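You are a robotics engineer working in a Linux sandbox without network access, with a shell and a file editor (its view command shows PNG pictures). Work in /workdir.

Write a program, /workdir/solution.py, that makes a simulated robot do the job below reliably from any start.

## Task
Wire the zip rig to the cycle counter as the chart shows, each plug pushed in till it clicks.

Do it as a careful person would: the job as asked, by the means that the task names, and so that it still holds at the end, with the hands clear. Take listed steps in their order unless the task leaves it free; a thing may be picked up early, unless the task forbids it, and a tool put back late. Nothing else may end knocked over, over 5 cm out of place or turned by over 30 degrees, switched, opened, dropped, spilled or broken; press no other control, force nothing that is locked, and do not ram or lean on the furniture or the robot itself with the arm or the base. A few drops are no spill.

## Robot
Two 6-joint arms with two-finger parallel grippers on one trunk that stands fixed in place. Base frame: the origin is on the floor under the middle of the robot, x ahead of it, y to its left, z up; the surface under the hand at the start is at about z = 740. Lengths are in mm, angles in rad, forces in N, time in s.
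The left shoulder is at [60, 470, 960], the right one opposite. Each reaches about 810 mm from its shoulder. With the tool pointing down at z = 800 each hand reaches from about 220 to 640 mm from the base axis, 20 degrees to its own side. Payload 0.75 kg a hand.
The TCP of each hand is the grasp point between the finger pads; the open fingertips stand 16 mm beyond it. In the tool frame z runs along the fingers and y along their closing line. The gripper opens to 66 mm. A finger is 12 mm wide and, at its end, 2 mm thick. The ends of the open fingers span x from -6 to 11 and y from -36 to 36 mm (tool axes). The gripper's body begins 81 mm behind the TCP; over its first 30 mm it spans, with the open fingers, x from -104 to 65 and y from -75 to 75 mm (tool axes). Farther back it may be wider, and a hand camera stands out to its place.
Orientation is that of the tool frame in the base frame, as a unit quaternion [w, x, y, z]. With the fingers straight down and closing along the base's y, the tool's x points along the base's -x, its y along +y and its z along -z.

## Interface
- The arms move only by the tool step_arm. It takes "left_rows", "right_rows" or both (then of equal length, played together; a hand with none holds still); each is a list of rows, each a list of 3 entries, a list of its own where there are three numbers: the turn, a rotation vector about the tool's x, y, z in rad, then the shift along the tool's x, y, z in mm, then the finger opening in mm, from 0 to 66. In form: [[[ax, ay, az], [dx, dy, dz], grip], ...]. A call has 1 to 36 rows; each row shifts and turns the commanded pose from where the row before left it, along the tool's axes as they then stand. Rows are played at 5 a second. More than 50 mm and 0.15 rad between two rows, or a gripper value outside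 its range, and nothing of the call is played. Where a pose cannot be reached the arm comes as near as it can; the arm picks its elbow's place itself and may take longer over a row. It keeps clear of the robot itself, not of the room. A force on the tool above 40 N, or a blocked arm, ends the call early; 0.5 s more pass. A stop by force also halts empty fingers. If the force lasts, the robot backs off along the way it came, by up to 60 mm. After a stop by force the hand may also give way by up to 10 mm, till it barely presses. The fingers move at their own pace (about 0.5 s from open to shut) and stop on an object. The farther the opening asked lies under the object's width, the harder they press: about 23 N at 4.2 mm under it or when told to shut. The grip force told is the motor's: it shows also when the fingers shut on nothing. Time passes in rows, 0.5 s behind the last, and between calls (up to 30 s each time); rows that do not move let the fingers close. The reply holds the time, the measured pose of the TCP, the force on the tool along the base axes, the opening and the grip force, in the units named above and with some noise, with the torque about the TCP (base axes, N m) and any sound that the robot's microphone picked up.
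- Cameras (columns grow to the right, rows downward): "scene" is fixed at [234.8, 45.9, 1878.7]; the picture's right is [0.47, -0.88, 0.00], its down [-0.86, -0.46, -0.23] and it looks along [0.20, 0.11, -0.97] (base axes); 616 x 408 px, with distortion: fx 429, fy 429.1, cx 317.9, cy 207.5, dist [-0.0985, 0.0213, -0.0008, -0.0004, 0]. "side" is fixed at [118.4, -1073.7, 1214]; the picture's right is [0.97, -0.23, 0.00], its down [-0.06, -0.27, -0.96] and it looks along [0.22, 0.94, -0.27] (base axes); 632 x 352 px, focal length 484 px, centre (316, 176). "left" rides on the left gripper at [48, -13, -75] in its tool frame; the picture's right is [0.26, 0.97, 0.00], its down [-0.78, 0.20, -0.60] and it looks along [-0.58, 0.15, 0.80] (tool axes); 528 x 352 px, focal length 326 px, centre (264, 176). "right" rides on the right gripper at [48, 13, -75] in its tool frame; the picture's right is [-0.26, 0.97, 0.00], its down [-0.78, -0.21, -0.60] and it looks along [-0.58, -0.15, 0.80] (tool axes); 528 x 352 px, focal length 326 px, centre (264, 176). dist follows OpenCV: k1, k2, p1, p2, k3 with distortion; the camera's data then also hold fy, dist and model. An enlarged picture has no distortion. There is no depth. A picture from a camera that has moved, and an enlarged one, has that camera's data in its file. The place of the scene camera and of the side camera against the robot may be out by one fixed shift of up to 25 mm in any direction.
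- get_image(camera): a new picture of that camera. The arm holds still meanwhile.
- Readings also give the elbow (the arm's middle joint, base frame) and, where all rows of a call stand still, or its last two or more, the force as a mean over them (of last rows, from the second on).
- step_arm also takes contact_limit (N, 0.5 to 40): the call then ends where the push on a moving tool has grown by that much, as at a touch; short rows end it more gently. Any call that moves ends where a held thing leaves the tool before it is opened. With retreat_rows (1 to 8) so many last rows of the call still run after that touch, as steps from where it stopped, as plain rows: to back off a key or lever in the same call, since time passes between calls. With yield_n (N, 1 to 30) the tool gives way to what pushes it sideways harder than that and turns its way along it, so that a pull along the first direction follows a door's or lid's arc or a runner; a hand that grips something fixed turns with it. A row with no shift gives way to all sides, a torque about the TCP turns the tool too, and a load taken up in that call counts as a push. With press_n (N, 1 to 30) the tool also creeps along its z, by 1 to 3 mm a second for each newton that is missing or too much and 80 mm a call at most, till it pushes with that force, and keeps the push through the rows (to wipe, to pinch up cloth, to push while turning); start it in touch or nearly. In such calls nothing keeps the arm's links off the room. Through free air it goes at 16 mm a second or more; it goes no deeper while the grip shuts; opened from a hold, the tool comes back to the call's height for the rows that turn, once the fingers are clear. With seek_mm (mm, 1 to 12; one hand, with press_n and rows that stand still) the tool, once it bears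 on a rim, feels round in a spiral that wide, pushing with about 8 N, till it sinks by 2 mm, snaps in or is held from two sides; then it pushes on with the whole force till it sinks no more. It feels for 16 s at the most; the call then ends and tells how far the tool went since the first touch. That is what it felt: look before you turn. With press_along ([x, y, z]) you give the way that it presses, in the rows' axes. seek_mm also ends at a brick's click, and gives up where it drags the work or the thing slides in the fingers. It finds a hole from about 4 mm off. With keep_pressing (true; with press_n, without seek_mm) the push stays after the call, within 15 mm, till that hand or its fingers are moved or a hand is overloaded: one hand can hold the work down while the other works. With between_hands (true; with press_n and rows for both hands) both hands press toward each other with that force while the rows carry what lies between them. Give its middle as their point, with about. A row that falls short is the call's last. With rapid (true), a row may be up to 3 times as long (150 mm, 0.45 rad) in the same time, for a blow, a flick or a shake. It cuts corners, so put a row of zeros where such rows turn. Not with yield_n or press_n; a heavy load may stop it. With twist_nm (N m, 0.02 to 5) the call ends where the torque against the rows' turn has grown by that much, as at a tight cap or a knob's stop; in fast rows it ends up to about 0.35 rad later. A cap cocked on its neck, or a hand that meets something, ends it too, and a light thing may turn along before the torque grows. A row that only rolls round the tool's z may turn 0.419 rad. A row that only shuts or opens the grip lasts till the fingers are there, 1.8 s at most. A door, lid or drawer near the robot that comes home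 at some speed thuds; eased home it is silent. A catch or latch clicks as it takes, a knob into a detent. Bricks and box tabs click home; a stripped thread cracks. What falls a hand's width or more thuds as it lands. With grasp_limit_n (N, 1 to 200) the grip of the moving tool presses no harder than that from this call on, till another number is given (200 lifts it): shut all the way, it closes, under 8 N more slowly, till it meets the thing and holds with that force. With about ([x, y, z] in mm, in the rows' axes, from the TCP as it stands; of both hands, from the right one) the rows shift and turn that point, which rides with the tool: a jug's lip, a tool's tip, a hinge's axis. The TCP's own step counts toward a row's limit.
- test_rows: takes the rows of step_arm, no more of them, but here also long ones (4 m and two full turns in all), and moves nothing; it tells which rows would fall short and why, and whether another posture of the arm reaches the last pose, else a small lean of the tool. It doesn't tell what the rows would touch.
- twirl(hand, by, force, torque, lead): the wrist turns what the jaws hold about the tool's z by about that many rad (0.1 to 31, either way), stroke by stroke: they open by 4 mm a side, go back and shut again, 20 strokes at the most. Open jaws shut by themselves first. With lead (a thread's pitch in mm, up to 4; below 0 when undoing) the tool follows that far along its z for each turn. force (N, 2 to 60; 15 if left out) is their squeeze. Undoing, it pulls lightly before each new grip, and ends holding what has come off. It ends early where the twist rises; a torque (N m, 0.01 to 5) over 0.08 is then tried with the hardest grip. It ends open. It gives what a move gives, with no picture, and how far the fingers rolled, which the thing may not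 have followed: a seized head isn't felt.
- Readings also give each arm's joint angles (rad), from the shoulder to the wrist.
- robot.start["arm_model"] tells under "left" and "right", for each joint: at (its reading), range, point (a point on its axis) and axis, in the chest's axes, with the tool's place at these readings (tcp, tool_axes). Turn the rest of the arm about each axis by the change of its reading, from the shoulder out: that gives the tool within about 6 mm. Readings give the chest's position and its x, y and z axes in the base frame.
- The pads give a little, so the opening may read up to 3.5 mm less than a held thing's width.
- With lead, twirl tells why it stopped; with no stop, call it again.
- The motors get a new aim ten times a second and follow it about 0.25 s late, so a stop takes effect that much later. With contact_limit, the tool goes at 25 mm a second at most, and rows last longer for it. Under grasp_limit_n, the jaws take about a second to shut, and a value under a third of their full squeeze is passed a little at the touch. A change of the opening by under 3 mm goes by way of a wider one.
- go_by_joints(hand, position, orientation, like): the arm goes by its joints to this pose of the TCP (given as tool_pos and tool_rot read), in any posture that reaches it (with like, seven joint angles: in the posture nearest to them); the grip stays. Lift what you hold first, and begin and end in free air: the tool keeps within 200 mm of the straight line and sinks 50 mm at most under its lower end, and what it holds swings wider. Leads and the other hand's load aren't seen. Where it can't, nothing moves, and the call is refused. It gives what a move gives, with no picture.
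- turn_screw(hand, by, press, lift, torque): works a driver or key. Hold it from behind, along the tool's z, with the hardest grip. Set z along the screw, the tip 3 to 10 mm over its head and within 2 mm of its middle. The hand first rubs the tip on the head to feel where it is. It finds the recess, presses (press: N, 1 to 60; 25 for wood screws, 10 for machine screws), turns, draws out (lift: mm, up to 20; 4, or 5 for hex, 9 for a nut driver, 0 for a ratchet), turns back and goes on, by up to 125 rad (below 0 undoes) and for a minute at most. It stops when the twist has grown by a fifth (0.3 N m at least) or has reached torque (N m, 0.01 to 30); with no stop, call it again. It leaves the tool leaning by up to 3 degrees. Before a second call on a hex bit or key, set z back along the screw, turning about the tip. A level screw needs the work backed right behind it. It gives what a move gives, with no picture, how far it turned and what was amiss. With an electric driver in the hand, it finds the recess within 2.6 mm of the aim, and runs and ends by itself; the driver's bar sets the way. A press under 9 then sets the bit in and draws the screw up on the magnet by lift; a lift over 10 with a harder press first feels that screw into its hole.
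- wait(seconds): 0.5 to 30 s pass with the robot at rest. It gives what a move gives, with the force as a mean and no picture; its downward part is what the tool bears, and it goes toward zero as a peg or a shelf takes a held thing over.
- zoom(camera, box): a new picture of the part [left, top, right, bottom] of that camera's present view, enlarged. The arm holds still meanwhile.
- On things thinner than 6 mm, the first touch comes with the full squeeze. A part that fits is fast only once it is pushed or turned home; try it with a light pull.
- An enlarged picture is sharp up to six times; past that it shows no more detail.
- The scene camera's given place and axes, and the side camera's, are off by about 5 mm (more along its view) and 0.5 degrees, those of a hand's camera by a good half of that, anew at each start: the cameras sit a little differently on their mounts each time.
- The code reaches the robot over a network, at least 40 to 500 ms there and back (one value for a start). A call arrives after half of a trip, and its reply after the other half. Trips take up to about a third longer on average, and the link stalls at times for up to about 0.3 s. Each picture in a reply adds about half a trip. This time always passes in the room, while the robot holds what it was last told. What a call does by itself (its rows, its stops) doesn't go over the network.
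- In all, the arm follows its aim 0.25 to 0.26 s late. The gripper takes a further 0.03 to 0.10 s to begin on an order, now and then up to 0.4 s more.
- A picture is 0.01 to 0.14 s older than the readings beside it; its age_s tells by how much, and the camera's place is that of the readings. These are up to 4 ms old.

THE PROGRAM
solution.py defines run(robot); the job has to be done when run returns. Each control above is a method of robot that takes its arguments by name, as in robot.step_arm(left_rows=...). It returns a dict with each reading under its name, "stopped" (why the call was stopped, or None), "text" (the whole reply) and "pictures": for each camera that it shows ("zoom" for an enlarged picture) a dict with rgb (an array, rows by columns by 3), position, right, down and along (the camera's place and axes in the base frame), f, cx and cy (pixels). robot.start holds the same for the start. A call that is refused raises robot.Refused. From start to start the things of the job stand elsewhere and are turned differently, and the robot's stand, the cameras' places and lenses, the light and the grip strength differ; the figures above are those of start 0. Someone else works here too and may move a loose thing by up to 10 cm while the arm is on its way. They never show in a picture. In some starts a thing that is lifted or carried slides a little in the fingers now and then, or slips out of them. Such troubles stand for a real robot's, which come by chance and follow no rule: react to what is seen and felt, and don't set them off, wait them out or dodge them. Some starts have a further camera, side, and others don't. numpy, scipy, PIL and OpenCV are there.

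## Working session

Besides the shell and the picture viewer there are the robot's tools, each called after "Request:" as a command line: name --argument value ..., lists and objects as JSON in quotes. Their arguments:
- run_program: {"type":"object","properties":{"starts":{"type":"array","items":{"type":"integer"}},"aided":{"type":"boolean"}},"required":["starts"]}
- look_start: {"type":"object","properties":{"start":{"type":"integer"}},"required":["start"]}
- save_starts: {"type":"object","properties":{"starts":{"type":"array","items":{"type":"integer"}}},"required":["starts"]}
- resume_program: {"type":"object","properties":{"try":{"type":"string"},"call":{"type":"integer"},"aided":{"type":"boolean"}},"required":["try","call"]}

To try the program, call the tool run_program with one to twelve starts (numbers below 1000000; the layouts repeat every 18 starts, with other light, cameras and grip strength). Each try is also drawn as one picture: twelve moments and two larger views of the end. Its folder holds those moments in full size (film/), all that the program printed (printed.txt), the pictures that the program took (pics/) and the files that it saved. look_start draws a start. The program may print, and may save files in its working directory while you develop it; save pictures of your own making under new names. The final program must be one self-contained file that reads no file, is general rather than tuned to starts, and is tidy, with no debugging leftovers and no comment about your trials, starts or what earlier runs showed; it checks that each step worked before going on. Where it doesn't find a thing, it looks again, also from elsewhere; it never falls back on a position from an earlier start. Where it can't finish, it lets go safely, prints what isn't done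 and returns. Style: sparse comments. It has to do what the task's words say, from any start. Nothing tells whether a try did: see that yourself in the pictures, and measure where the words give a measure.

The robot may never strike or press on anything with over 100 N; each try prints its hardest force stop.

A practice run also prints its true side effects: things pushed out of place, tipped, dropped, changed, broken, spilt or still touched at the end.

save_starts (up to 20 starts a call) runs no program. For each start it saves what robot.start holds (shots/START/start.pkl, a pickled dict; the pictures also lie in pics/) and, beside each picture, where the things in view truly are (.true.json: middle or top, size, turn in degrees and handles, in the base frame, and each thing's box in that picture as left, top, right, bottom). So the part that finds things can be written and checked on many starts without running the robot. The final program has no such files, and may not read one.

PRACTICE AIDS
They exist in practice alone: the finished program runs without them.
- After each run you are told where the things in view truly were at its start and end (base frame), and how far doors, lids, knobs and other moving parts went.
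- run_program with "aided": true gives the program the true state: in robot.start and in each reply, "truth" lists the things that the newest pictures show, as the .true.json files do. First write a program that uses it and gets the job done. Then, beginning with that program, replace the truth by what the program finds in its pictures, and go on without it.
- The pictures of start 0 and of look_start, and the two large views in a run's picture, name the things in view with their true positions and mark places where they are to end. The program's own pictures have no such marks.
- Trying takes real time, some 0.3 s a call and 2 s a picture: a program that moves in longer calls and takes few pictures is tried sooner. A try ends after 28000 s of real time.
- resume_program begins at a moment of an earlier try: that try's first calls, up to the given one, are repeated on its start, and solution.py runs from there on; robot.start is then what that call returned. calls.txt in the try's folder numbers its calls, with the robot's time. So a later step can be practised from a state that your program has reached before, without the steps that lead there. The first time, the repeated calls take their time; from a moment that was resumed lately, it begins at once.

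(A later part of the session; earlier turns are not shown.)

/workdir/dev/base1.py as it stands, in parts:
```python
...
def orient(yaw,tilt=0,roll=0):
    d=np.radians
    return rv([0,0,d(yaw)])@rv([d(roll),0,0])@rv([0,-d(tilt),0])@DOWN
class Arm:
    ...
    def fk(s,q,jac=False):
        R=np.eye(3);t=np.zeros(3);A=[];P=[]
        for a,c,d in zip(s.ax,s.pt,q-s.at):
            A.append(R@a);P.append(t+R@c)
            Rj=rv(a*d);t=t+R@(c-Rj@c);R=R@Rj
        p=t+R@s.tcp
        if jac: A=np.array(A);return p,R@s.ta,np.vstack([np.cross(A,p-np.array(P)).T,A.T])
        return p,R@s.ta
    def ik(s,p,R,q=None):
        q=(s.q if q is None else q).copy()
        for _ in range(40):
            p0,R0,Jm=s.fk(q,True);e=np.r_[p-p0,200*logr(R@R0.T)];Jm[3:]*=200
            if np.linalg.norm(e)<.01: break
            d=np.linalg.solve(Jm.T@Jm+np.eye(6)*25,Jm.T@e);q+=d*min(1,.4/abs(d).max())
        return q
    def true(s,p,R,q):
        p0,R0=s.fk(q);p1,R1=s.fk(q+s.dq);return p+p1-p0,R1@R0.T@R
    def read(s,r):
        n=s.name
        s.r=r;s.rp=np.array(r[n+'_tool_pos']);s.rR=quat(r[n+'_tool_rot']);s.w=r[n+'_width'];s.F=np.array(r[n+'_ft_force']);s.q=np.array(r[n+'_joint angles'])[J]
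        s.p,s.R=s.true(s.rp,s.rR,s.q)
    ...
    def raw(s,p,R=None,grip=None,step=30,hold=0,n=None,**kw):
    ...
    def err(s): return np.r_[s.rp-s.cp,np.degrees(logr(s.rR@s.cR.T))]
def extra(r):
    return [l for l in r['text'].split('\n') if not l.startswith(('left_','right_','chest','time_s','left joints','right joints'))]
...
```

View /workdir/w/m.png

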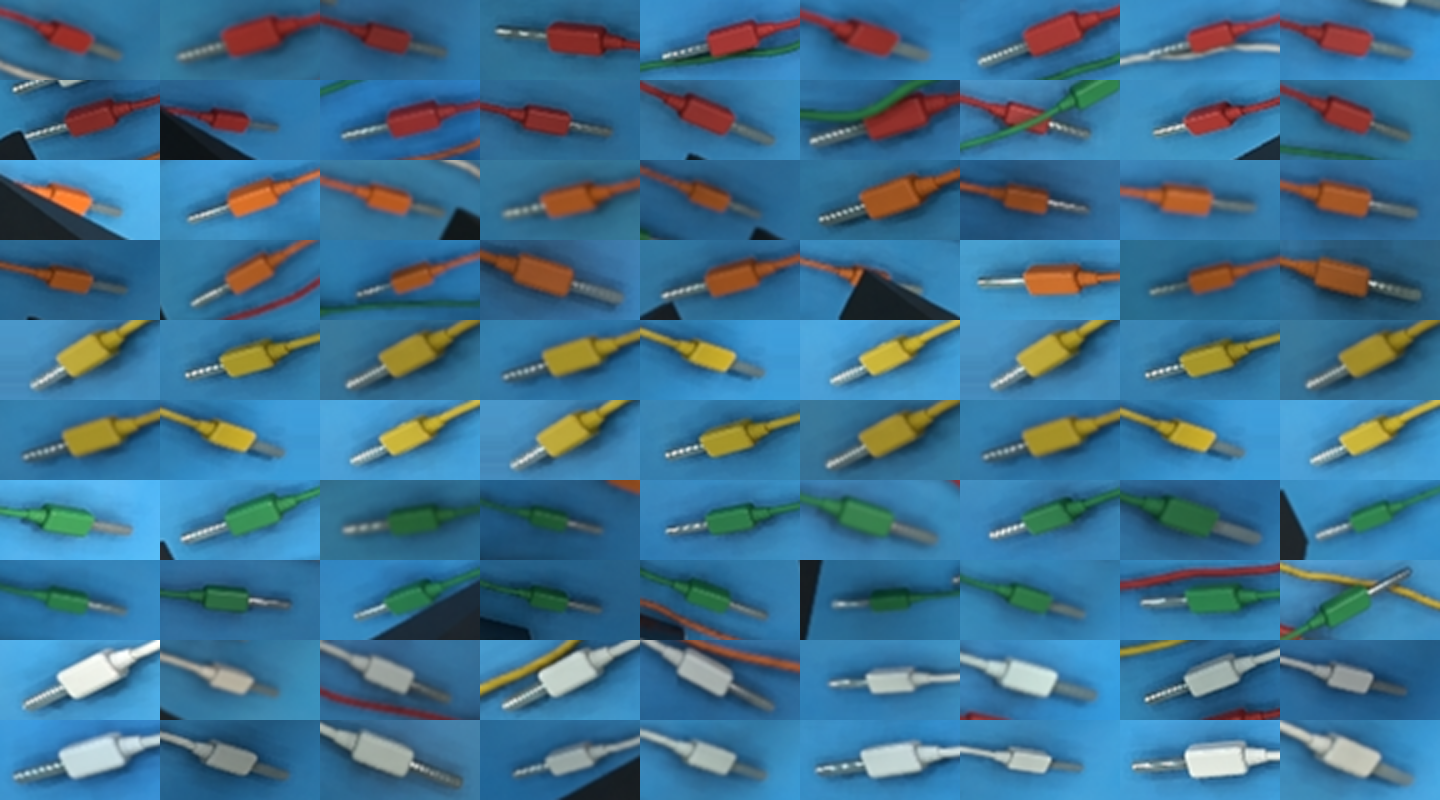

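```bash
cd /workdir && ls && ls dev w runs && cat dev/base1.py
```

```text
dev
pics
runs
shots
solution.py
start0
w
dev:
base0.py
base1.py
e1.py
e2.py
e3.py
e4.py
e5.py
e6.py
e7.py
e8.py

runs:
002_start0
003_start0
004_start0
005_start0
006_start0
007_start0
007_start1
007_start2
008_start0
009_start0
010_start0
011_start0
012_start0

w:
cal1.py
cal2.py
col.py
left.png
m.png
mont.py
right.png
sc0.png
sc1.png
sc2.png
side.png
tri.py
import numpy as np, pickle, cv2, time
from scipy.spatial.transform import Rotation as Rot
np.set_printoptions(precision=1,suppress=True,linewidth=170)
def quat(q): return Rot.from_quat([q[1],q[2],q[3],q[0]]).as_matrix()
def rv(v): return cv2.Rodrigues(np.asarray(v,float))[0]
def logr(R): return Rot.from_matrix(R).as_rotvec()
DOWN=np.diag([-1.,1,-1])
J=[0,1,3,4,5,6]
def orient(yaw,tilt=0,roll=0):
    d=np.radians
    return rv([0,0,d(yaw)])@rv([d(roll),0,0])@rv([0,-d(tilt),0])@DOWN
class Arm:
    def __init__(s,robot,name,dq=None):
        s.robot=robot;s.name=name
        m=robot.start['arm_model'][name]
        s.at=np.array(m['at'])[J];s.ax=np.array(m['axis'])[J];s.ax/=np.linalg.norm(s.ax,axis=1)[:,None];s.pt=np.array(m['point'])[J]+[0,0,960.]
        s.tcp=np.array(m['tcp'])+[0,0,960.];u,_,v=np.linalg.svd(np.array(m['tool_axes']).T);s.ta=u@v
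        s.dq=np.zeros(6) if dq is None else np.radians(dq)
        s.read(robot.start);s.cp=s.rp.copy();s.cR=s.rR.copy();s.grip=66;s.log=[]
    def fk(s,q,jac=False):
        R=np.eye(3);t=np.zeros(3);A=[];P=[]
        for a,c,d in zip(s.ax,s.pt,q-s.at):
            A.append(R@a);P.append(t+R@c)
            Rj=rv(a*d);t=t+R@(c-Rj@c);R=R@Rj
        p=t+R@s.tcp
        if jac: A=np.array(A);return p,R@s.ta,np.vstack([np.cross(A,p-np.array(P)).T,A.T])
        return p,R@s.ta
    def ik(s,p,R,q=None):
        q=(s.q if q is None else q).copy()
        for _ in range(40):
            p0,R0,Jm=s.fk(q,True);e=np.r_[p-p0,200*logr(R@R0.T)];Jm[3:]*=200
            if np.linalg.norm(e)<.01: break
            d=np.linalg.solve(Jm.T@Jm+np.eye(6)*25,Jm.T@e);q+=d*min(1,.4/abs(d).max())
        return q
    def true(s,p,R,q):
        p0,R0=s.fk(q);p1,R1=s.fk(q+s.dq);return p+p1-p0,R1@R0.T@R
    def read(s,r):
        n=s.name
        s.r=r;s.rp=np.array(r[n+'_tool_pos']);s.rR=quat(r[n+'_tool_rot']);s.w=r[n+'_width'];s.F=np.array(r[n+'_ft_force']);s.q=np.array(r[n+'_joint angles'])[J]
        s.p,s.R=s.true(s.rp,s.rR,s.q)
    def to_read(s,p,R):
        return s.fk(s.ik(np.array(p,float),R)-s.dq)
    def rows(s,p,R,step=30,turn=.12,n=None):
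        w=logr(s.cR.T@R);d=np.array(p)-s.cp
        n=n or max(1,int(np.ceil(max(np.linalg.norm(d)/step,np.linalg.norm(w)/turn))))
        return [[(w/n).tolist(),((s.cR@rv(w*k/n)).T@d/n).tolist(),s.grip] for k in range(n)]
    def raw(s,p,R=None,grip=None,step=30,hold=0,n=None,**kw):
        R=s.cR if R is None else R
        if grip is not None: s.grip=grip
        rows=s.rows(p,R,step,n=n)+[[[0,0,0],[0,0,0],s.grip]]*hold
        q0=s.q
        for i in range(0,len(rows),36):
            r=s.robot.step_arm(**{s.name+'_rows':rows[i:i+36]},**kw);s.read(r)
            if r['stopped']:
                print('STOP',r['stopped']);s.cp=s.rp.copy();s.cR=s.rR.copy();return r
        s.cp=np.array(p,float);s.cR=R
        s.log.append((q0,s.ik(s.cp,s.cR),s.ik(s.rp,s.rR),s.F,hold,len(rows)))
        return r
    def move(s,p,R,**kw):
        return s.raw(*s.to_read(p,R),**kw)
    def fine(s,p,R,tol=.7,n=5,**kw):
        s.move(p,R,**kw)
        for k in range(n):
            e=np.array(p)-s.p;w=logr(R@s.R.T)
            print('   fine',e,np.degrees(w),s.F)
            if np.linalg.norm(e)<tol: break
            s.raw(s.cp+e,rv(w)@s.cR)
    def test(s,p,R):
        return s.robot.test_rows(**{s.name+'_rows':s.rows(p,R,n=1)})['text']
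    def pic(s): return s.robot.get_image(camera=s.name)
    def err(s): return np.r_[s.rp-s.cp,np.degrees(logr(s.rR@s.cR.T))]
def extra(r):
    return [l for l in r['text'].split('\n') if not l.startswith(('left_','right_','chest','time_s','left joints','right joints'))]
def plugs(r,c): return [(t['centre'],t['yaw'],t['tilt']) for t in r['truth'] if t['name']==c+' plug']
```

```bash
cd /workdir && cat w/cal1.py w/cal2.py w/mont.py; cat dev/e3.py dev/e8.py
```

```text
import sys,pickle,numpy as np,cv2
sys.path.insert(0,'dev')
from base0 import *
from scipy.optimize import least_squares
np.set_printoptions(precision=2,suppress=True,linewidth=170)
def ell_err(c,e):
    (x,y),(a,b),t=e;t=np.radians(t)
    d=c.reshape(-1,2)-[x,y]
    u=(d@[np.cos(t),np.sin(t)])/(a/2);v=(d@[-np.sin(t),np.cos(t)])/(b/2)
    return np.sqrt(np.mean((np.hypot(u,v)-1)**2))
def rings(rgb):
    g=cv2.resize(rgb[...,0],None,fx=2,fy=2,interpolation=cv2.INTER_CUBIC)
    g=cv2.GaussianBlur(g,(0,0),1.0)
    f=[]
    for th in (35,45,58,72,90,110,130,155):
        cs,h=cv2.findContours((g>th).astype(np.uint8),cv2.RETR_CCOMP,cv2.CHAIN_APPROX_NONE)
        for i,c in enumerate(cs):
            k=h[0][i][2]
            if h[0][i][3]>=0 or k<0 or len(c)<25 or len(c)>900: continue
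            kids=[]
            while k>=0: kids.append(cs[k]);k=h[0][k][0]
            c2=max(kids,key=len)
            if len(c2)<8: continue
            e=cv2.fitEllipse(c);e2=cv2.fitEllipse(c2)
            ra=np.sqrt(e2[1][0]*e2[1][1]/e[1][0]/e[1][1])
            er=ell_err(c,e)
            if er<.04 and .25<ra<.56 and np.hypot(*np.subtract(e[0],e2[0]))<.08*max(e[1]):
                f.append((e[0][0]/2-.25,e[0][1]/2-.25,max(e[1])/2,min(e[1])/2,ra,er))
    out=[]
    while f:
        a=f[0];grp=[b for b in f if np.hypot(a[0]-b[0],a[1]-b[1])<3];f=[b for b in f if b not in grp]
        out.append(np.median(grp,0))
    return np.array(out).reshape(-1,6)
if __name__=='__main__':
  D=pickle.load(open('runs/003_start0/e1.pkl','rb'))
  for d in D:
    r=rings(d['pic']['rgb']);p=d['pic']
    print(d['tag'],d['hand'])
    for x in r:
        v=p['along']+p['right']*(x[0]-p['cx'])/p['f']+p['down']*(x[1]-p['cy'])/p['f']
        print('   ',x,p['position']+v*p['f']*18/x[2])
  print(D[0]['keys'])
import sys,pickle,numpy as np,cv2
sys.path.insert(0,'dev');sys.path.insert(0,'w')
from base0 import *
from cal1 import rings
from scipy.optimize import least_squares
np.set_printoptions(precision=2,suppress=True,linewidth=170)
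D=pickle.load(open('runs/003_start0/e1.pkl','rb'))
S=pickle.load(open('shots/0/start.pkl','rb'))
J=[0,1,3,4,5,6]
def fk(hand,q):
    m=S['arm_model'][hand];R=np.eye(3);t=np.array([0,0,960.])
    for j in J:
        Rj=rv(np.array(m['axis'][j])/np.linalg.norm(m['axis'][j])*(q[j]-m['at'][j]));c=np.array(m['point'][j])
        t=t+R@(c-Rj@c);R=R@Rj
    return t+R@m['tcp'],R@np.array(m['tool_axes']).T
for d in D[:25:3]:
    p,R=fk(d['hand'],d['q']);P=d['pic']
    C=np.c_[P['right'],P['down'],P['along']]
    print(p-d['p'],np.degrees(logr(R@d['R'].T)),d['R'].T@(P['position']-d['p']),(d['R'].T@C).T.ravel().round(3).tolist())
obs=[]
for d in D:
    P=d['pic']
    for x in rings(P['rgb']):
        if x[4]>.48: continue
        v=P['along']+P['right']*(x[0]-P['cx'])/P['f']+P['down']*(x[1]-P['cy'])/P['f']
        X=P['position']+v*P['f']*19.5/x[2]
        ys=np.r_[437-45*np.arange(5),122-45*np.arange(5)]
        pass
        obs.append((d,int(np.argmin(abs(ys-X[1]))),x))
def cam(d,par):
    P=d['pic'];q=d['q'].copy();p0,R0=fk(d['hand'],q)
    q[J]+=np.radians(par[:6]);p1,R1=fk(d['hand'],q)
    dR=R1@R0.T
    return p1+dR@(P['position']-p0)+R1@par[6:9],dR@np.c_[P['right'],P['down'],P['along']]
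def sock(b,k):
    x,y,a=b[k//5*3:k//5*3+3];a=np.radians(a);s=90-45*(k%5)
    return np.array([x-np.sin(a)*s,y+np.cos(a)*s,780])
def res(v,prior=True):
    o=[]
    for d,k,x in obs:
        c,C=cam(d,v[6:15] if d['hand']=='left' else v[15:24])
        X=C.T@(sock(v,k)-c);o+=[326.3*X[0]/X[2]+264-.5-x[0],326.3*X[1]/X[2]+176-.5-x[1]]
    return np.r_[o,v[6:]/3] if prior else np.array(o).reshape(-1,2)
r=least_squares(res,np.r_[575,345,0,575,30,0,np.zeros(18)],loss='soft_l1')
print(r.x[:6],r.x[6:15],r.x[15:])
for (d,k,x),e in zip(obs,res(r.x,False)): print(d['tag'],d['hand'][0],k,e)
import sys,cv2,numpy as np
def mont(files,out,cols=2,flip=False,scale=1):
    ims=[]
    for f in files:
        im=cv2.imread(f) if isinstance(f,str) else f
        if flip: im=im[::-1,::-1].copy()
        if scale!=1: im=cv2.resize(im,None,fx=scale,fy=scale,interpolation=cv2.INTER_AREA if scale<1 else cv2.INTER_CUBIC)
        if isinstance(f,str): cv2.putText(im,f.split('/')[-1][:-4],(3,14),0,.5,(0,255,255),1)
        ims.append(im)
    H=max(i.shape[0] for i in ims);W=max(i.shape[1] for i in ims)
    rows=-(-len(ims)//cols)
    M=np.zeros((rows*H,cols*W,3),np.uint8)
    for k,i in enumerate(ims): M[k//cols*H:k//cols*H+i.shape[0],k%cols*W:k%cols*W+i.shape[1]]=i
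    cv2.imwrite(out,M)
if __name__=='__main__':
    mont(sys.argv[5:],sys.argv[1],int(sys.argv[2]),bool(int(sys.argv[3])),float(sys.argv[4]))
def run(robot):
    L=Arm(robot,'left',[1.53,.44,-.66,-4.05,.34,.23]);R=Arm(robot,'right')
    out=[]
    def shot(a,tag,box=None):
        r=a.pic() if box is None else robot.zoom(camera=a.name,box=box)
        out.append(dict(tag=tag,hand=a.name,pic=list(r['pictures'].values())[0],q=a.q,p=a.p,R=a.R,truth=r.get('truth'),w=a.w))
        print(tag,a.name,a.p,'err',a.err(),'F',a.F,'w',a.w,plugs(r,'red')[:1])
        return r
    R.move([330,-250,1000],orient(0))
    def lim(o,y=400,z=757):
        lo,hi=150,270
        for _ in range(5):
            m=(lo+hi)/2
            if 'every' in L.test((m,y,z),orient(*o)): hi=m
            else: lo=m
        return hi
    L.move((380,400,900),orient(90),grip=26)
    for t in (0,20):
        print('tilt',t,[(l,lim((90,t,l))) for l in (0,15,25,35)])
    yaw=99;d=np.array([np.cos(np.radians(yaw)),np.sin(np.radians(yaw)),0]);c=np.array([402,390,747.])-10*d
    G=orient(yaw,30);p=c-G@[2,0,9]
    L.fine(p+[0,0,30],G);shot(L,'pre')
    L.fine(p+[0,0,10],G);shot(L,'pre')
    r=L.raw(L.cp-[0,0,30],step=4,contact_limit=5);print(r['text']);print(L.p,p)
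    shot(L,'down')
    r=L.raw(L.cp,grip=0);print(extra(r),L.w,r['left_grasp_force'],L.p,L.F)
    shot(L,'shut')
    L.move(p+[0,0,40],G);shot(L,'up');shot(L,'z',[130,40,400,220])
    S=np.array([569.4,334.4+90,780]);I=orient(0,30)
    L.fine(S-[70,0,0]-I@[2,0,9],I);shot(L,'before');shot(L,'z',[130,60,400,240])
    L.fine(S-[52,0,0]-I@[2,0,9],I);shot(L,'before');shot(L,'z',[130,60,400,240])
    pickle.dump((out,L.log),open('e3.pkl','wb'))
def run(robot):
    L=Arm(robot,'left',[1.53,.44,-.66,-4.05,.34,.23]);R=Arm(robot,'right',[-.46,.04,-.1,1.13,.31,.8])
    out=[]
    R.move([330,-300,1000],orient(0))
    for a,y,t,ro in ((L,100,30,-10),(L,270,20,0),(R,-40,30,10)):
        I=orient(0,t,ro);a.move((480,y,860),I,grip=0);a.move((545,y,785),I)
        p0=a.p.copy();c0=a.cp.copy()
        for k in range(40):
            r=a.raw(a.cp+[3,0,0]+.8*(p0-a.p)*[0,1,1],rv(.7*logr(I@a.R.T))@a.cR,hold=2)
            qc=a.ik(a.cp,a.cR);W=np.r_[np.array(r[a.name+'_mean force'])/1000,r[a.name+'_torque']]
            tau=-a.fk(a.q,True)[2].T@W
            out.append((a.name,y,qc-a.q,tau,W))
            print(k,a.p-p0,a.cp-c0,a.F,(qc-a.q)*1000,tau*10)
            if np.linalg.norm(a.F)>30 or r['stopped']: break
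        a.move((480,y,860),I);a.move((330,300 if a is L else -300,1000),orient(0))
    pickle.dump(out,open('e8.pkl','wb'))
```

View /workdir/start0/pics/000_scene.png

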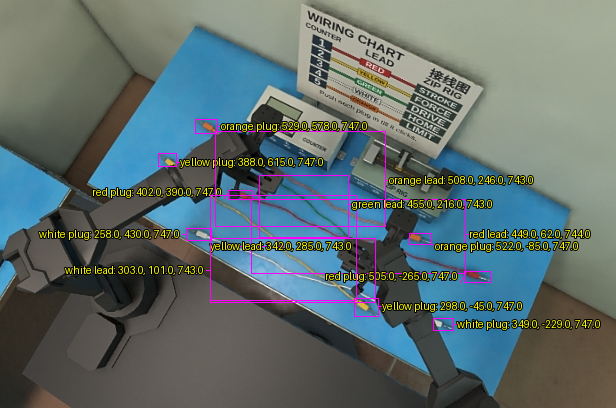

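```bash
cd /workdir && ls runs/003_start0/pics runs/004_start0/pics runs/005_start0/pics && cat dev/e1.py dev/e2.py && python3 -c "
import pickle,json
S=pickle.load(open('shots/0/start.pkl','rb'))
print(S.keys())
print(S['arm_model'])
print({k:(v if k!='rgb' else v.shape) for k,v in S['pictures']['left'].items()})
print({k:(v if k!='rgb' else v.shape) for k,v in S['pictures']['scene'].items()})
print(open('shots/0/pics/000_scene.true.json').read()[:2500])
"
```

```text
runs/003_start0/pics:
000_left.json
000_left.png
000_right.json
000_right.png
000_scene.json
000_scene.png
000_side.json
000_side.png
023_left.json
023_left.png
025_left.json
025_left.png
027_left.json
027_left.png
030_left.json
030_left.png
032_left.json
032_left.png
034_left.json
034_left.png
037_left.json
037_left.png
039_left.json
039_left.png
042_left.json
042_left.png
044_left.json
044_left.png
046_left.json
046_left.png
049_left.json
049_left.png
052_left.json
052_left.png
054_left.json
054_left.png
057_left.json
057_left.png
092_right.json
092_right.png
095_right.json
095_right.png
097_right.json
097_right.png
099_right.json
099_right.png
102_right.json
102_right.png
104_right.json
104_right.png
107_right.json
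107_right.png
109_right.json
109_right.png
112_right.json
112_right.png
114_right.json
114_right.png

runs/004_start0/pics:
000_left.json
000_left.png
000_right.json
000_right.png
000_scene.json
000_scene.png
000_side.json
000_side.png
202_left.json
202_left.png
204_left.json
204_left.png
205_zoom.json
205_zoom.png
210_left.json
210_left.png
211_zoom.json
211_zoom.png
213_left.json
213_left.png
214_zoom.json
214_zoom.png
217_left.json
217_left.png
219_left.json
219_left.png
222_left.json
222_left.png
224_left.json
224_left.png
226_left.json
226_left.png

runs/005_start0/pics:
000_left.json
000_left.png
000_right.json
000_right.png
000_scene.json
000_scene.png
000_side.json
000_side.png
053_left.json
053_left.png
061_left.json
061_left.png
064_left.json
064_left.png
066_left.json
066_left.png
068_left.json
068_left.png
069_zoom.json
069_zoom.png
078_left.json
078_left.png
079_zoom.json
079_zoom.png
087_left.json
087_left.png
088_zoom.json
088_zoom.png
def run(robot):
    L=Arm(robot,'left');R=Arm(robot,'right')
    out=[]
    def shot(a,tag):
        r=a.pic();out.append(dict(tag=tag,hand=a.name,pic=r['pictures'][a.name],q=a.q,p=a.p,R=a.R,truth=r.get('truth'),keys=list(r)))
        print(tag,a.name,a.p,'err',a.err(),'F',a.F)
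    R.move([330,-250,1000])
    for k in range(6):
        L.move(L.cp+[1,0,0]);print(L.err(),L.F)
    for k in range(6):
        L.move(L.cp+[-1,0,0]);print(L.err(),L.F)
    for k in range(4):
        L.move(L.cp+[0,0,0],hold=3);print(L.err(),L.F)
    for (p,o) in [((400,300,900),(0,30,0)),((480,300,820),(0,30,0)),((500,380,790),(0,30,0)),((500,300,790),(0,30,0)),((500,220,790),(0,30,0)),((500,80,790),(0,30,-10)),((500,0,790),(0,30,-25)),((500,80,790),(0,30,-10)),((500,220,790),(0,30,0)),((500,300,790),(0,30,0)),((400,300,900),(0,30,0)),((400,450,900),(90,30,0)),((350,450,950),(90,0,0)),((400,450,800),(90,30,0)),((400,300,900),(0,30,0))]:
        L.move(p,orient(*o),hold=2);shot(L,(p,o))
    for x in (150,170,190,210,230):
        for y in (250,450):
            print(x,y,[ (lean,L.test((x,y,755),orient(90,30,lean))[:150]) for lean in (0,15,30)])
    L.move((300,450,1000),orient(0))
    for (p,o) in [((400,-80,900),(0,30,10)),((480,-80,820),(0,30,10)),((500,-90,790),(0,30,10)),((500,0,790),(0,30,25)),((500,-90,790),(0,30,10)),((400,-80,900),(0,30,10)),((400,-180,900),(-90,30,0)),((400,-200,950),(-90,0,0)),((400,-200,800),(-90,30,0)),((400,-80,900),(0,30,10))]:
        R.move(p,orient(*o),hold=2);shot(R,(p,o))
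    pickle.dump(out,open('e1.pkl','wb'))
def proj(p,X):
    d=np.array(X)-p['position'];z=d@p['along']
    return p['cx']+p['f']*(d@p['right'])/z, p['cy']+p['f']*(d@p['down'])/z
def run(robot):
    L=Arm(robot,'left');R=Arm(robot,'right')
    out=[]
    def shot(a,tag,box=None):
        r=a.pic() if box is None else robot.zoom(camera=a.name,box=box)
        out.append(dict(tag=tag,hand=a.name,pic=list(r['pictures'].values())[0],q=a.q,p=a.p,R=a.R,truth=r.get('truth'),w=a.w))
        print(tag,a.name,a.p,'err',a.err(),'F',a.F)
        return r
    R.move([330,-250,1000])
    def lim(o,y=400,z=757):
        lo,hi=140,330
        for _ in range(6):
            m=(lo+hi)/2
            if 'every' in L.test((m,y,z),orient(*o)): hi=m
            else: lo=m
        return hi
    L.move((350,400,900),orient(90))
    for t in (-30,-15,0,15,30):
        print('tilt',t,[(l,lim((90,t,l))) for l in (0,15,25,35)])
    print('high',[(z,lim((90,0,0),z=z)) for z in (780,800,830,860,890)])
    print('yaw0',[(t,lim((0,t,0))) for t in (-30,0,30)])
    print('yaw45',[(t,lim((45,t,0))) for t in (-30,0,30)])
    L.move((390,400,800),orient(0,20),hold=2);r=shot(L,'side')
    u,v=proj(r['pictures']['left'],(402,390,747))
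    L.move((380,385,770),orient(0,0),hold=2);r=shot(L,'side')
    shot(L,'z',[130,10,430,210])
    L.move((390,385,850),orient(0,0));L.move((402,390,850),orient(99,0))
    L.move((402,390,790),orient(99,0),hold=2);shot(L,'top');shot(L,'z',[130,10,430,210])
    L.move((402,380,790),orient(99,30),hold=2);shot(L,'top');shot(L,'z',[130,10,430,210])
    for g in (50,40,30,24,14):
        L.move(L.cp,grip=g,hold=3);shot(L,g)
    pickle.dump(out,open('e2.pkl','wb'))
dict_keys(['stopped', 'text', 'time_s', 'left_tool_pos', 'left_tool_rot', 'left_ft_force', 'left_torque', 'left_width', 'left_grasp_force', 'left_joint angles', 'left_elbow', 'right_tool_pos', 'right_tool_rot', 'right_ft_force', 'right_torque', 'right_width', 'right_grasp_force', 'right_joint angles', 'right_elbow', 'chest position', 'chest axes', 'pictures', 'arm_model'])
{'left': {'at': [0.45675, 0.06667, 0.0, 1.57376, 0.00035, 1.5235, 0.45501], 'range': [[-3.05433, 3.05433], [-1.81514, 1.22173], [0.0, 0.0], [0.03491, 3.10669], [-3.05433, 3.05433], [-1.8326, 2.19911], [-3.05433, 3.05433]], 'point': [[60.0, 470.0, -48.0], [60.0, 470.0, 0.0], [60.0, 470.0, 0.0], [131.3, 435.0, 295.4], [310.4, 347.0, 281.4], [399.9, 303.0, 274.5], [397.8, 304.0, 169.7]], 'axis': [[0.0, 0.0, -1.0], [0.441, 0.8975, 0.0], [0.0, 0.0, 0.0], [0.441, 0.8975, 0.0], [-0.8953, 0.4399, 0.0697], [0.441, 0.8975, -0.0004], [0.0204, -0.0095, 0.9997]], 'slides': [False, False, False, False, False, False, False], 'tcp': [395.9, 304.9, 74.8], 'tool_axes': [[-0.9998, 0.0007, 0.0196], [0.0009, 1.0, 0.0095], [-0.0196, 0.0095, -0.9998]]}, 'right': {'at': [1.01665, 0.94422, 0.0, 0.2536, 0.00192, 1.96576, 1.00653], 'range': [[-3.05433, 3.05433], [-1.81514, 1.22173], [0.0, 0.0], [0.03491, 3.10669], [-3.05433, 3.05433], [-1.8326, 2.19911], [-3.05433, 3.05433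]], 'point': [[60.0, -470.0, -48.1], [60.0, -470.0, 0.0], [60.0, -470.0, 0.0], [206.3, -233.7, 127.7], [304.3, -75.3, 200.5], [353.3, 3.9, 237.0], [351.9, 2.0, 132.2]], 'axis': [[0.0, 0.0, 1.0], [-0.8503, 0.5262, 0.0], [0.0, 0.0, 0.0], [-0.8503, 0.5262, 0.0], [0.4901, 0.7919, 0.3643], [-0.8507, 0.5257, 0.0017], [-0.013, -0.0178, -0.9998]], 'slides': [False, False, False, False, False, False, False], 'tcp': [350.8, 0.3, 37.3], 'tool_axes': [[-0.9999, -0.0098, 0.0124], [-0.01, 0.9998, -0.0177], [-0.0122, -0.0178, -0.9998]]}}
{'position': array([ 348.6,  291.4, 1110.2]), 'right': array([-0.254 ,  0.9671,  0.0126]), 'down': array([0.7878, 0.1992, 0.5828]), 'along': array([ 0.5611,  0.158 , -0.8125]), 'f': 326.3, 'cx': 264.0, 'cy': 176.0, 'age_s': 0.035, 'rgb': (352, 528, 3)}
{'position': array([ 234.8,   45.9, 1878.7]), 'right': array([ 0.4692, -0.8831,  0.    ]), 'down': array([-0.8597, -0.4568, -0.2284]), 'along': array([ 0.2017,  0.1072, -0.9736]), 'f': 429.0, 'cx': 317.9, 'cy': 207.5, 'fy': 429.1, 'dist': array([-0.0985,  0.0213, -0.0008, -0.0004,  0.    ]), 'model': 'radial', 'age_s': 0.085, 'rgb': (408, 616, 3)}
{"time_s": 0.0, "things": [{"name": "red lead", "centre": [449.0, 62.0, 744.0], "corners": [[500.0, -233.0, 747.0], [407.0, 357.0, 747.0], [407.0, 357.0, 747.0], [500.0, -233.0, 747.0]], "top_z": 747.0, "box": [251, 199, 465, 273]}, {"name": "red plug", "centre": [402.0, 390.0, 747.0], "size": [14.0, 14.0, 70.0], "yaw": 9.0, "tilt": 90, "foot_top_z": [740.0, 754.0], "box": [228, 190, 252, 199]}, {"name": "red plug", "centre": [505.0, -265.0, 747.0], "size": [14.0, 14.0, 70.0], "yaw": -171.0, "tilt": 90, "foot_top_z": [740.0, 754.0], "box": [464, 271, 490, 282]}, {"name": "yellow lead", "centre": [342.0, 285.0, 743.0], "corners": [[384.0, 582.0, 747.0], [384.0,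 582.0, 747.0], [303.0, -12.0, 748.0], [303.0, -12.0, 748.0]], "top_z": 748.0, "box": [210, 195, 356, 300]}, {"name": "yellow plug", "centre": [388.0, 615.0, 747.0], "size": [14.0, 14.0, 70.0], "yaw": -8.0, "tilt": 90, "foot_top_z": [740.0, 754.0], "box": [158, 153, 176, 166]}, {"name": "yellow plug", "centre": [298.0, -45.0, 747.0], "size": [14.0, 14.0, 70.0], "yaw": 173.0, "tilt": 88, "foot_top_z": [739.0, 755.0], "box": [354, 298, 378, 316]}, {"name": "green lead", "centre": [455.0, 216.0, 743.0], "corners": [[453.0, 512.0, 747.0], [453.0, 512.0, 747.0], [429.0, -81.0, 747.0], [429.0, -81.0, 747.0]], "top_z": 747.0, "box": [259, 175, 348, 237]}, {"name": "green plug", "centre": [451.0, 545.0, 747.0], "size": [14.0, 14.0, 70.0], "yaw": 3.0, "tilt": 90, "foot_top_z": [740.0, 754.0]}, {"name": "green plug", "centre": [432.0, -114.0, 747.0], "size": [14.0, 14.0, 70.0], "yaw": -174.0, "tilt": 90, "foot_top_z": [740.0, 754.0]}, {"name": "white lead", "centre": [303.0, 101.0, 743.0], "corners": [[345.0, -196.0, 747.0], [263.0, 398.0, 747.0], [263.0, 398.0, 747.0], [345.0, -196.0, 747.0]], "top_z": 747.0, "box": [210, 238, 375, 302]}, {"name": "white plug", "centre": [258.0, 430.0, 747.0], "size": [14.0, 14.0, 70.0], "yaw": 8.0, "tilt": 90, "foot_top_z": [740.0, 754.0], "box": [186, 228, 211, 240]}, {"name": "white plug", "centre": [349.0, -229.0, 747.0], "size": [14.0, 14.0, 70.0], "yaw": -172.0, "tilt": 90, "foot_top_z": [740.0, 754.0], "box": [433, 318, 453, 330]}, {"name": "orange lead", "centre": [508.0, 246.0, 743.0], "corners": [[517.0, -53.0, 747.0], [527.0, 545.0, 747.0], [527.0, 545.0, 747.0], [517.0, -53.0, 747.0]], "top_z": 747.0, "box": [215, 131, 385, 226]}, {"name": "orange plug", "centre": [529.0, 578.0, 747.0], "size": [14.0, 14.0, 70.0], "yaw": -4.0, "tilt":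 90, "foot_top_z": [740.0, 754.
```

```bash
cd /workdir && python3 w/mont.py w/m.png 3 1 1 runs/005_start0/pics/{053_left,061_left,064_left,068_left,069_zoom,078_left,079_zoom,087_left,088_zoom}.png && python3 w/mont.py w/m2.png 3 1 1 runs/003_start0/pics/{023_left,025_left,030_left,034_left,046_left,049_left,092_right,095_right,107_right}.png
```

```text
(no output)
```

View /workdir/w/m.png

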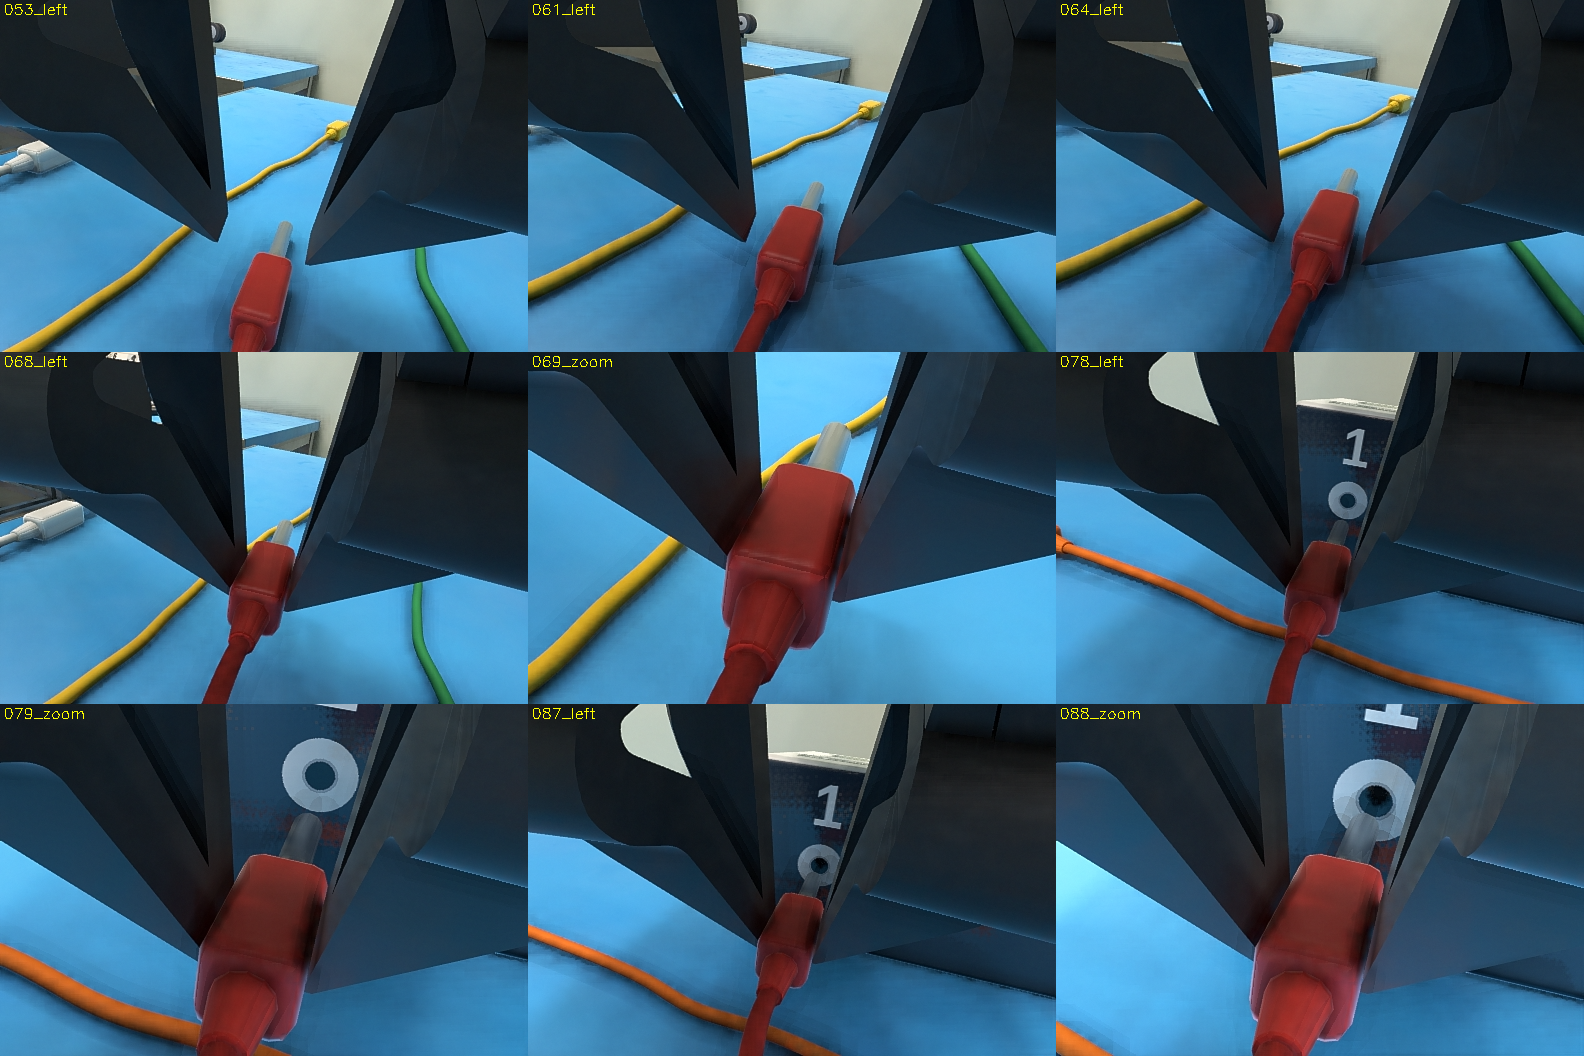

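View /workdir/w/m2.png

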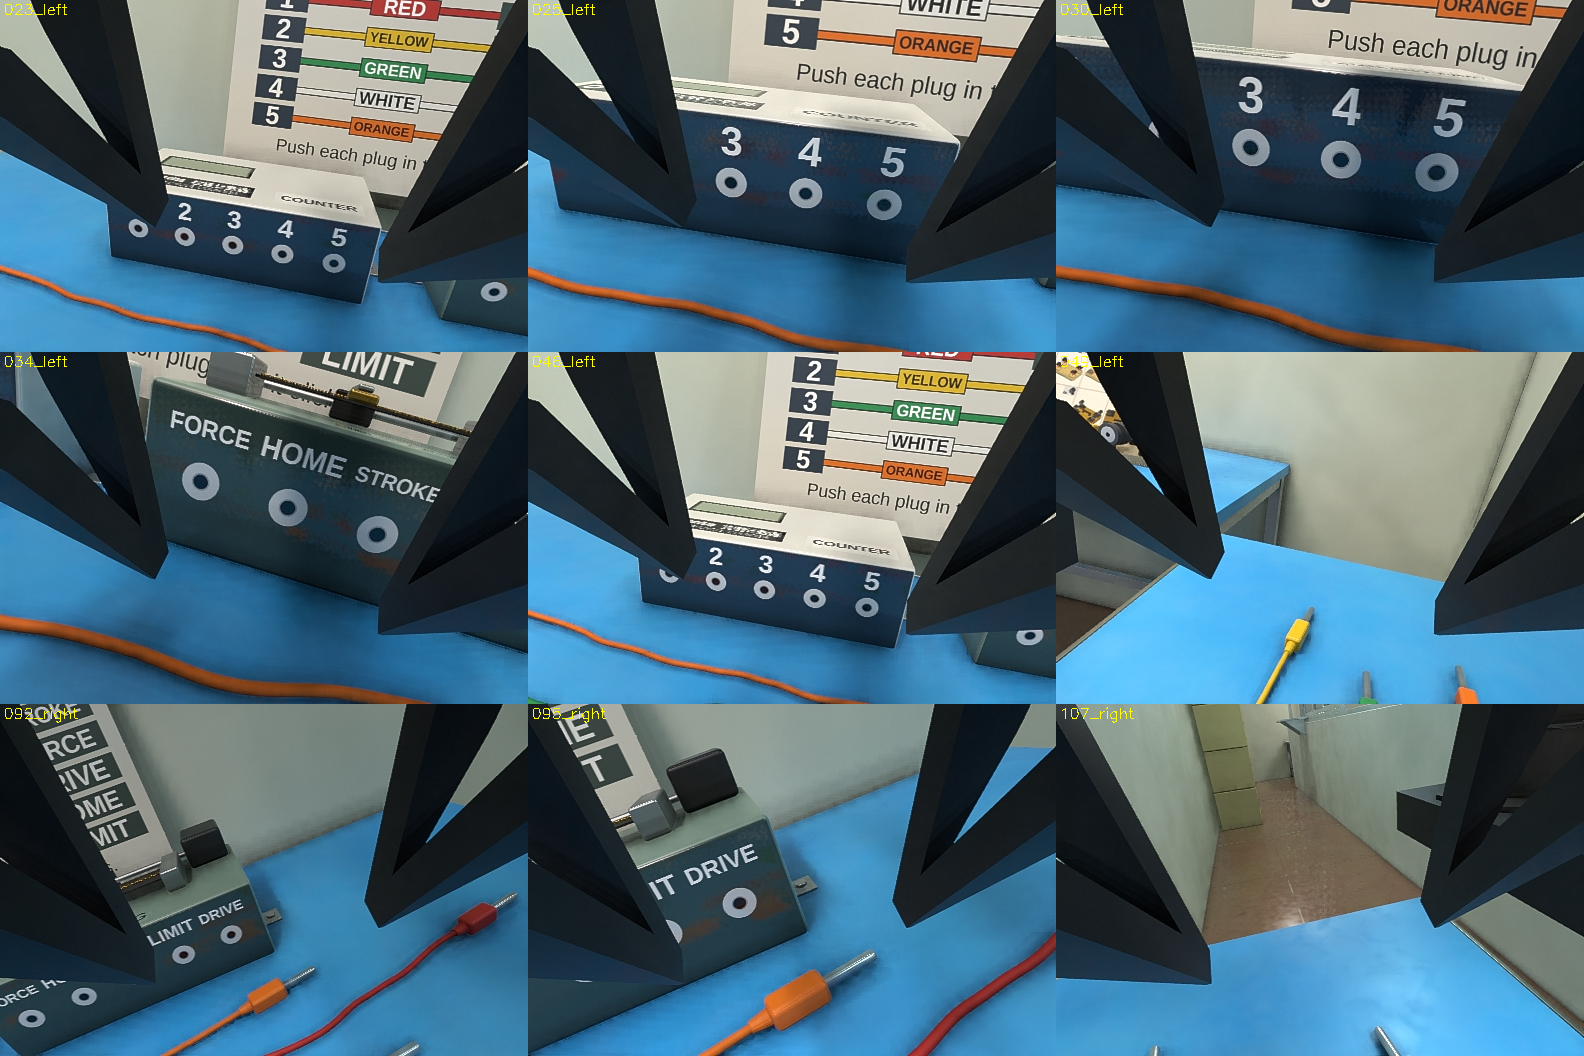

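```bash
cd /workdir && cat > dev/e9.py <<'EOF'
def run(robot):
    L=Arm(robot,'left');R=Arm(robot,'right')
    out=[];rng=np.random.default_rng(0)
    def rec(a,tag,r):
        out.append(dict(tag=tag,hand=a.name,cp=a.cp.copy(),cR=a.cR.copy(),p=a.rp,R=a.rR,q=a.q,F=a.F,T=r[a.name+'_torque'],t=r['time_s']))
    print(robot.start['left_tool_pos'],robot.start['left_tool_rot'],robot.start['left_joint angles'])
    for a in (L,R):
        r=a.raw(a.cp,hold=3);rec(a,'zero',r);print(a.err())
    for a,p,o in ((R,(480,-80,830),(0,30,15)),(R,(330,-300,900),(-90,30,0)),(L,(480,300,830),(0,25,0))):
        I=orient(*o)
        Q=Rot.from_matrix(I).as_quat()
        r=robot.go_by_joints(hand=a.name,position=list(map(float,p)),orientation=[Q[3],Q[0],Q[1],Q[2]]);a.read(r);a.cp=np.array(p,float);a.cR=I;rec(a,'gbj',r)
        print(extra(r),a.err())
        for k in range(3):
            r=a.raw(a.cp,hold=k*3);rec(a,'hold',r);print(a.err())
        q0=a.ik(a.cp,a.cR);q=q0.copy()
        for k in range(50):
            q=q+rng.normal(size=6)*rng.choice([.004,.01,.025])-.2*(q-q0)
            r=a.raw(*a.fk(q),hold=k//25*2);rec(a,'rnd',r)
        for k in range(12):
            r=a.raw(np.array(p)+[3*k-30,0,0],I);rec(a,'line',r)
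        for k in range(12):
            r=a.raw(np.array(p)+[3,0,30-3*k],I);rec(a,'down',r)
    pickle.dump((out,robot.start['arm_model']),open('e9.pkl','wb'))
EOF
cat dev/base1.py dev/e9.py > solution.py
```

```text
(no output)
```

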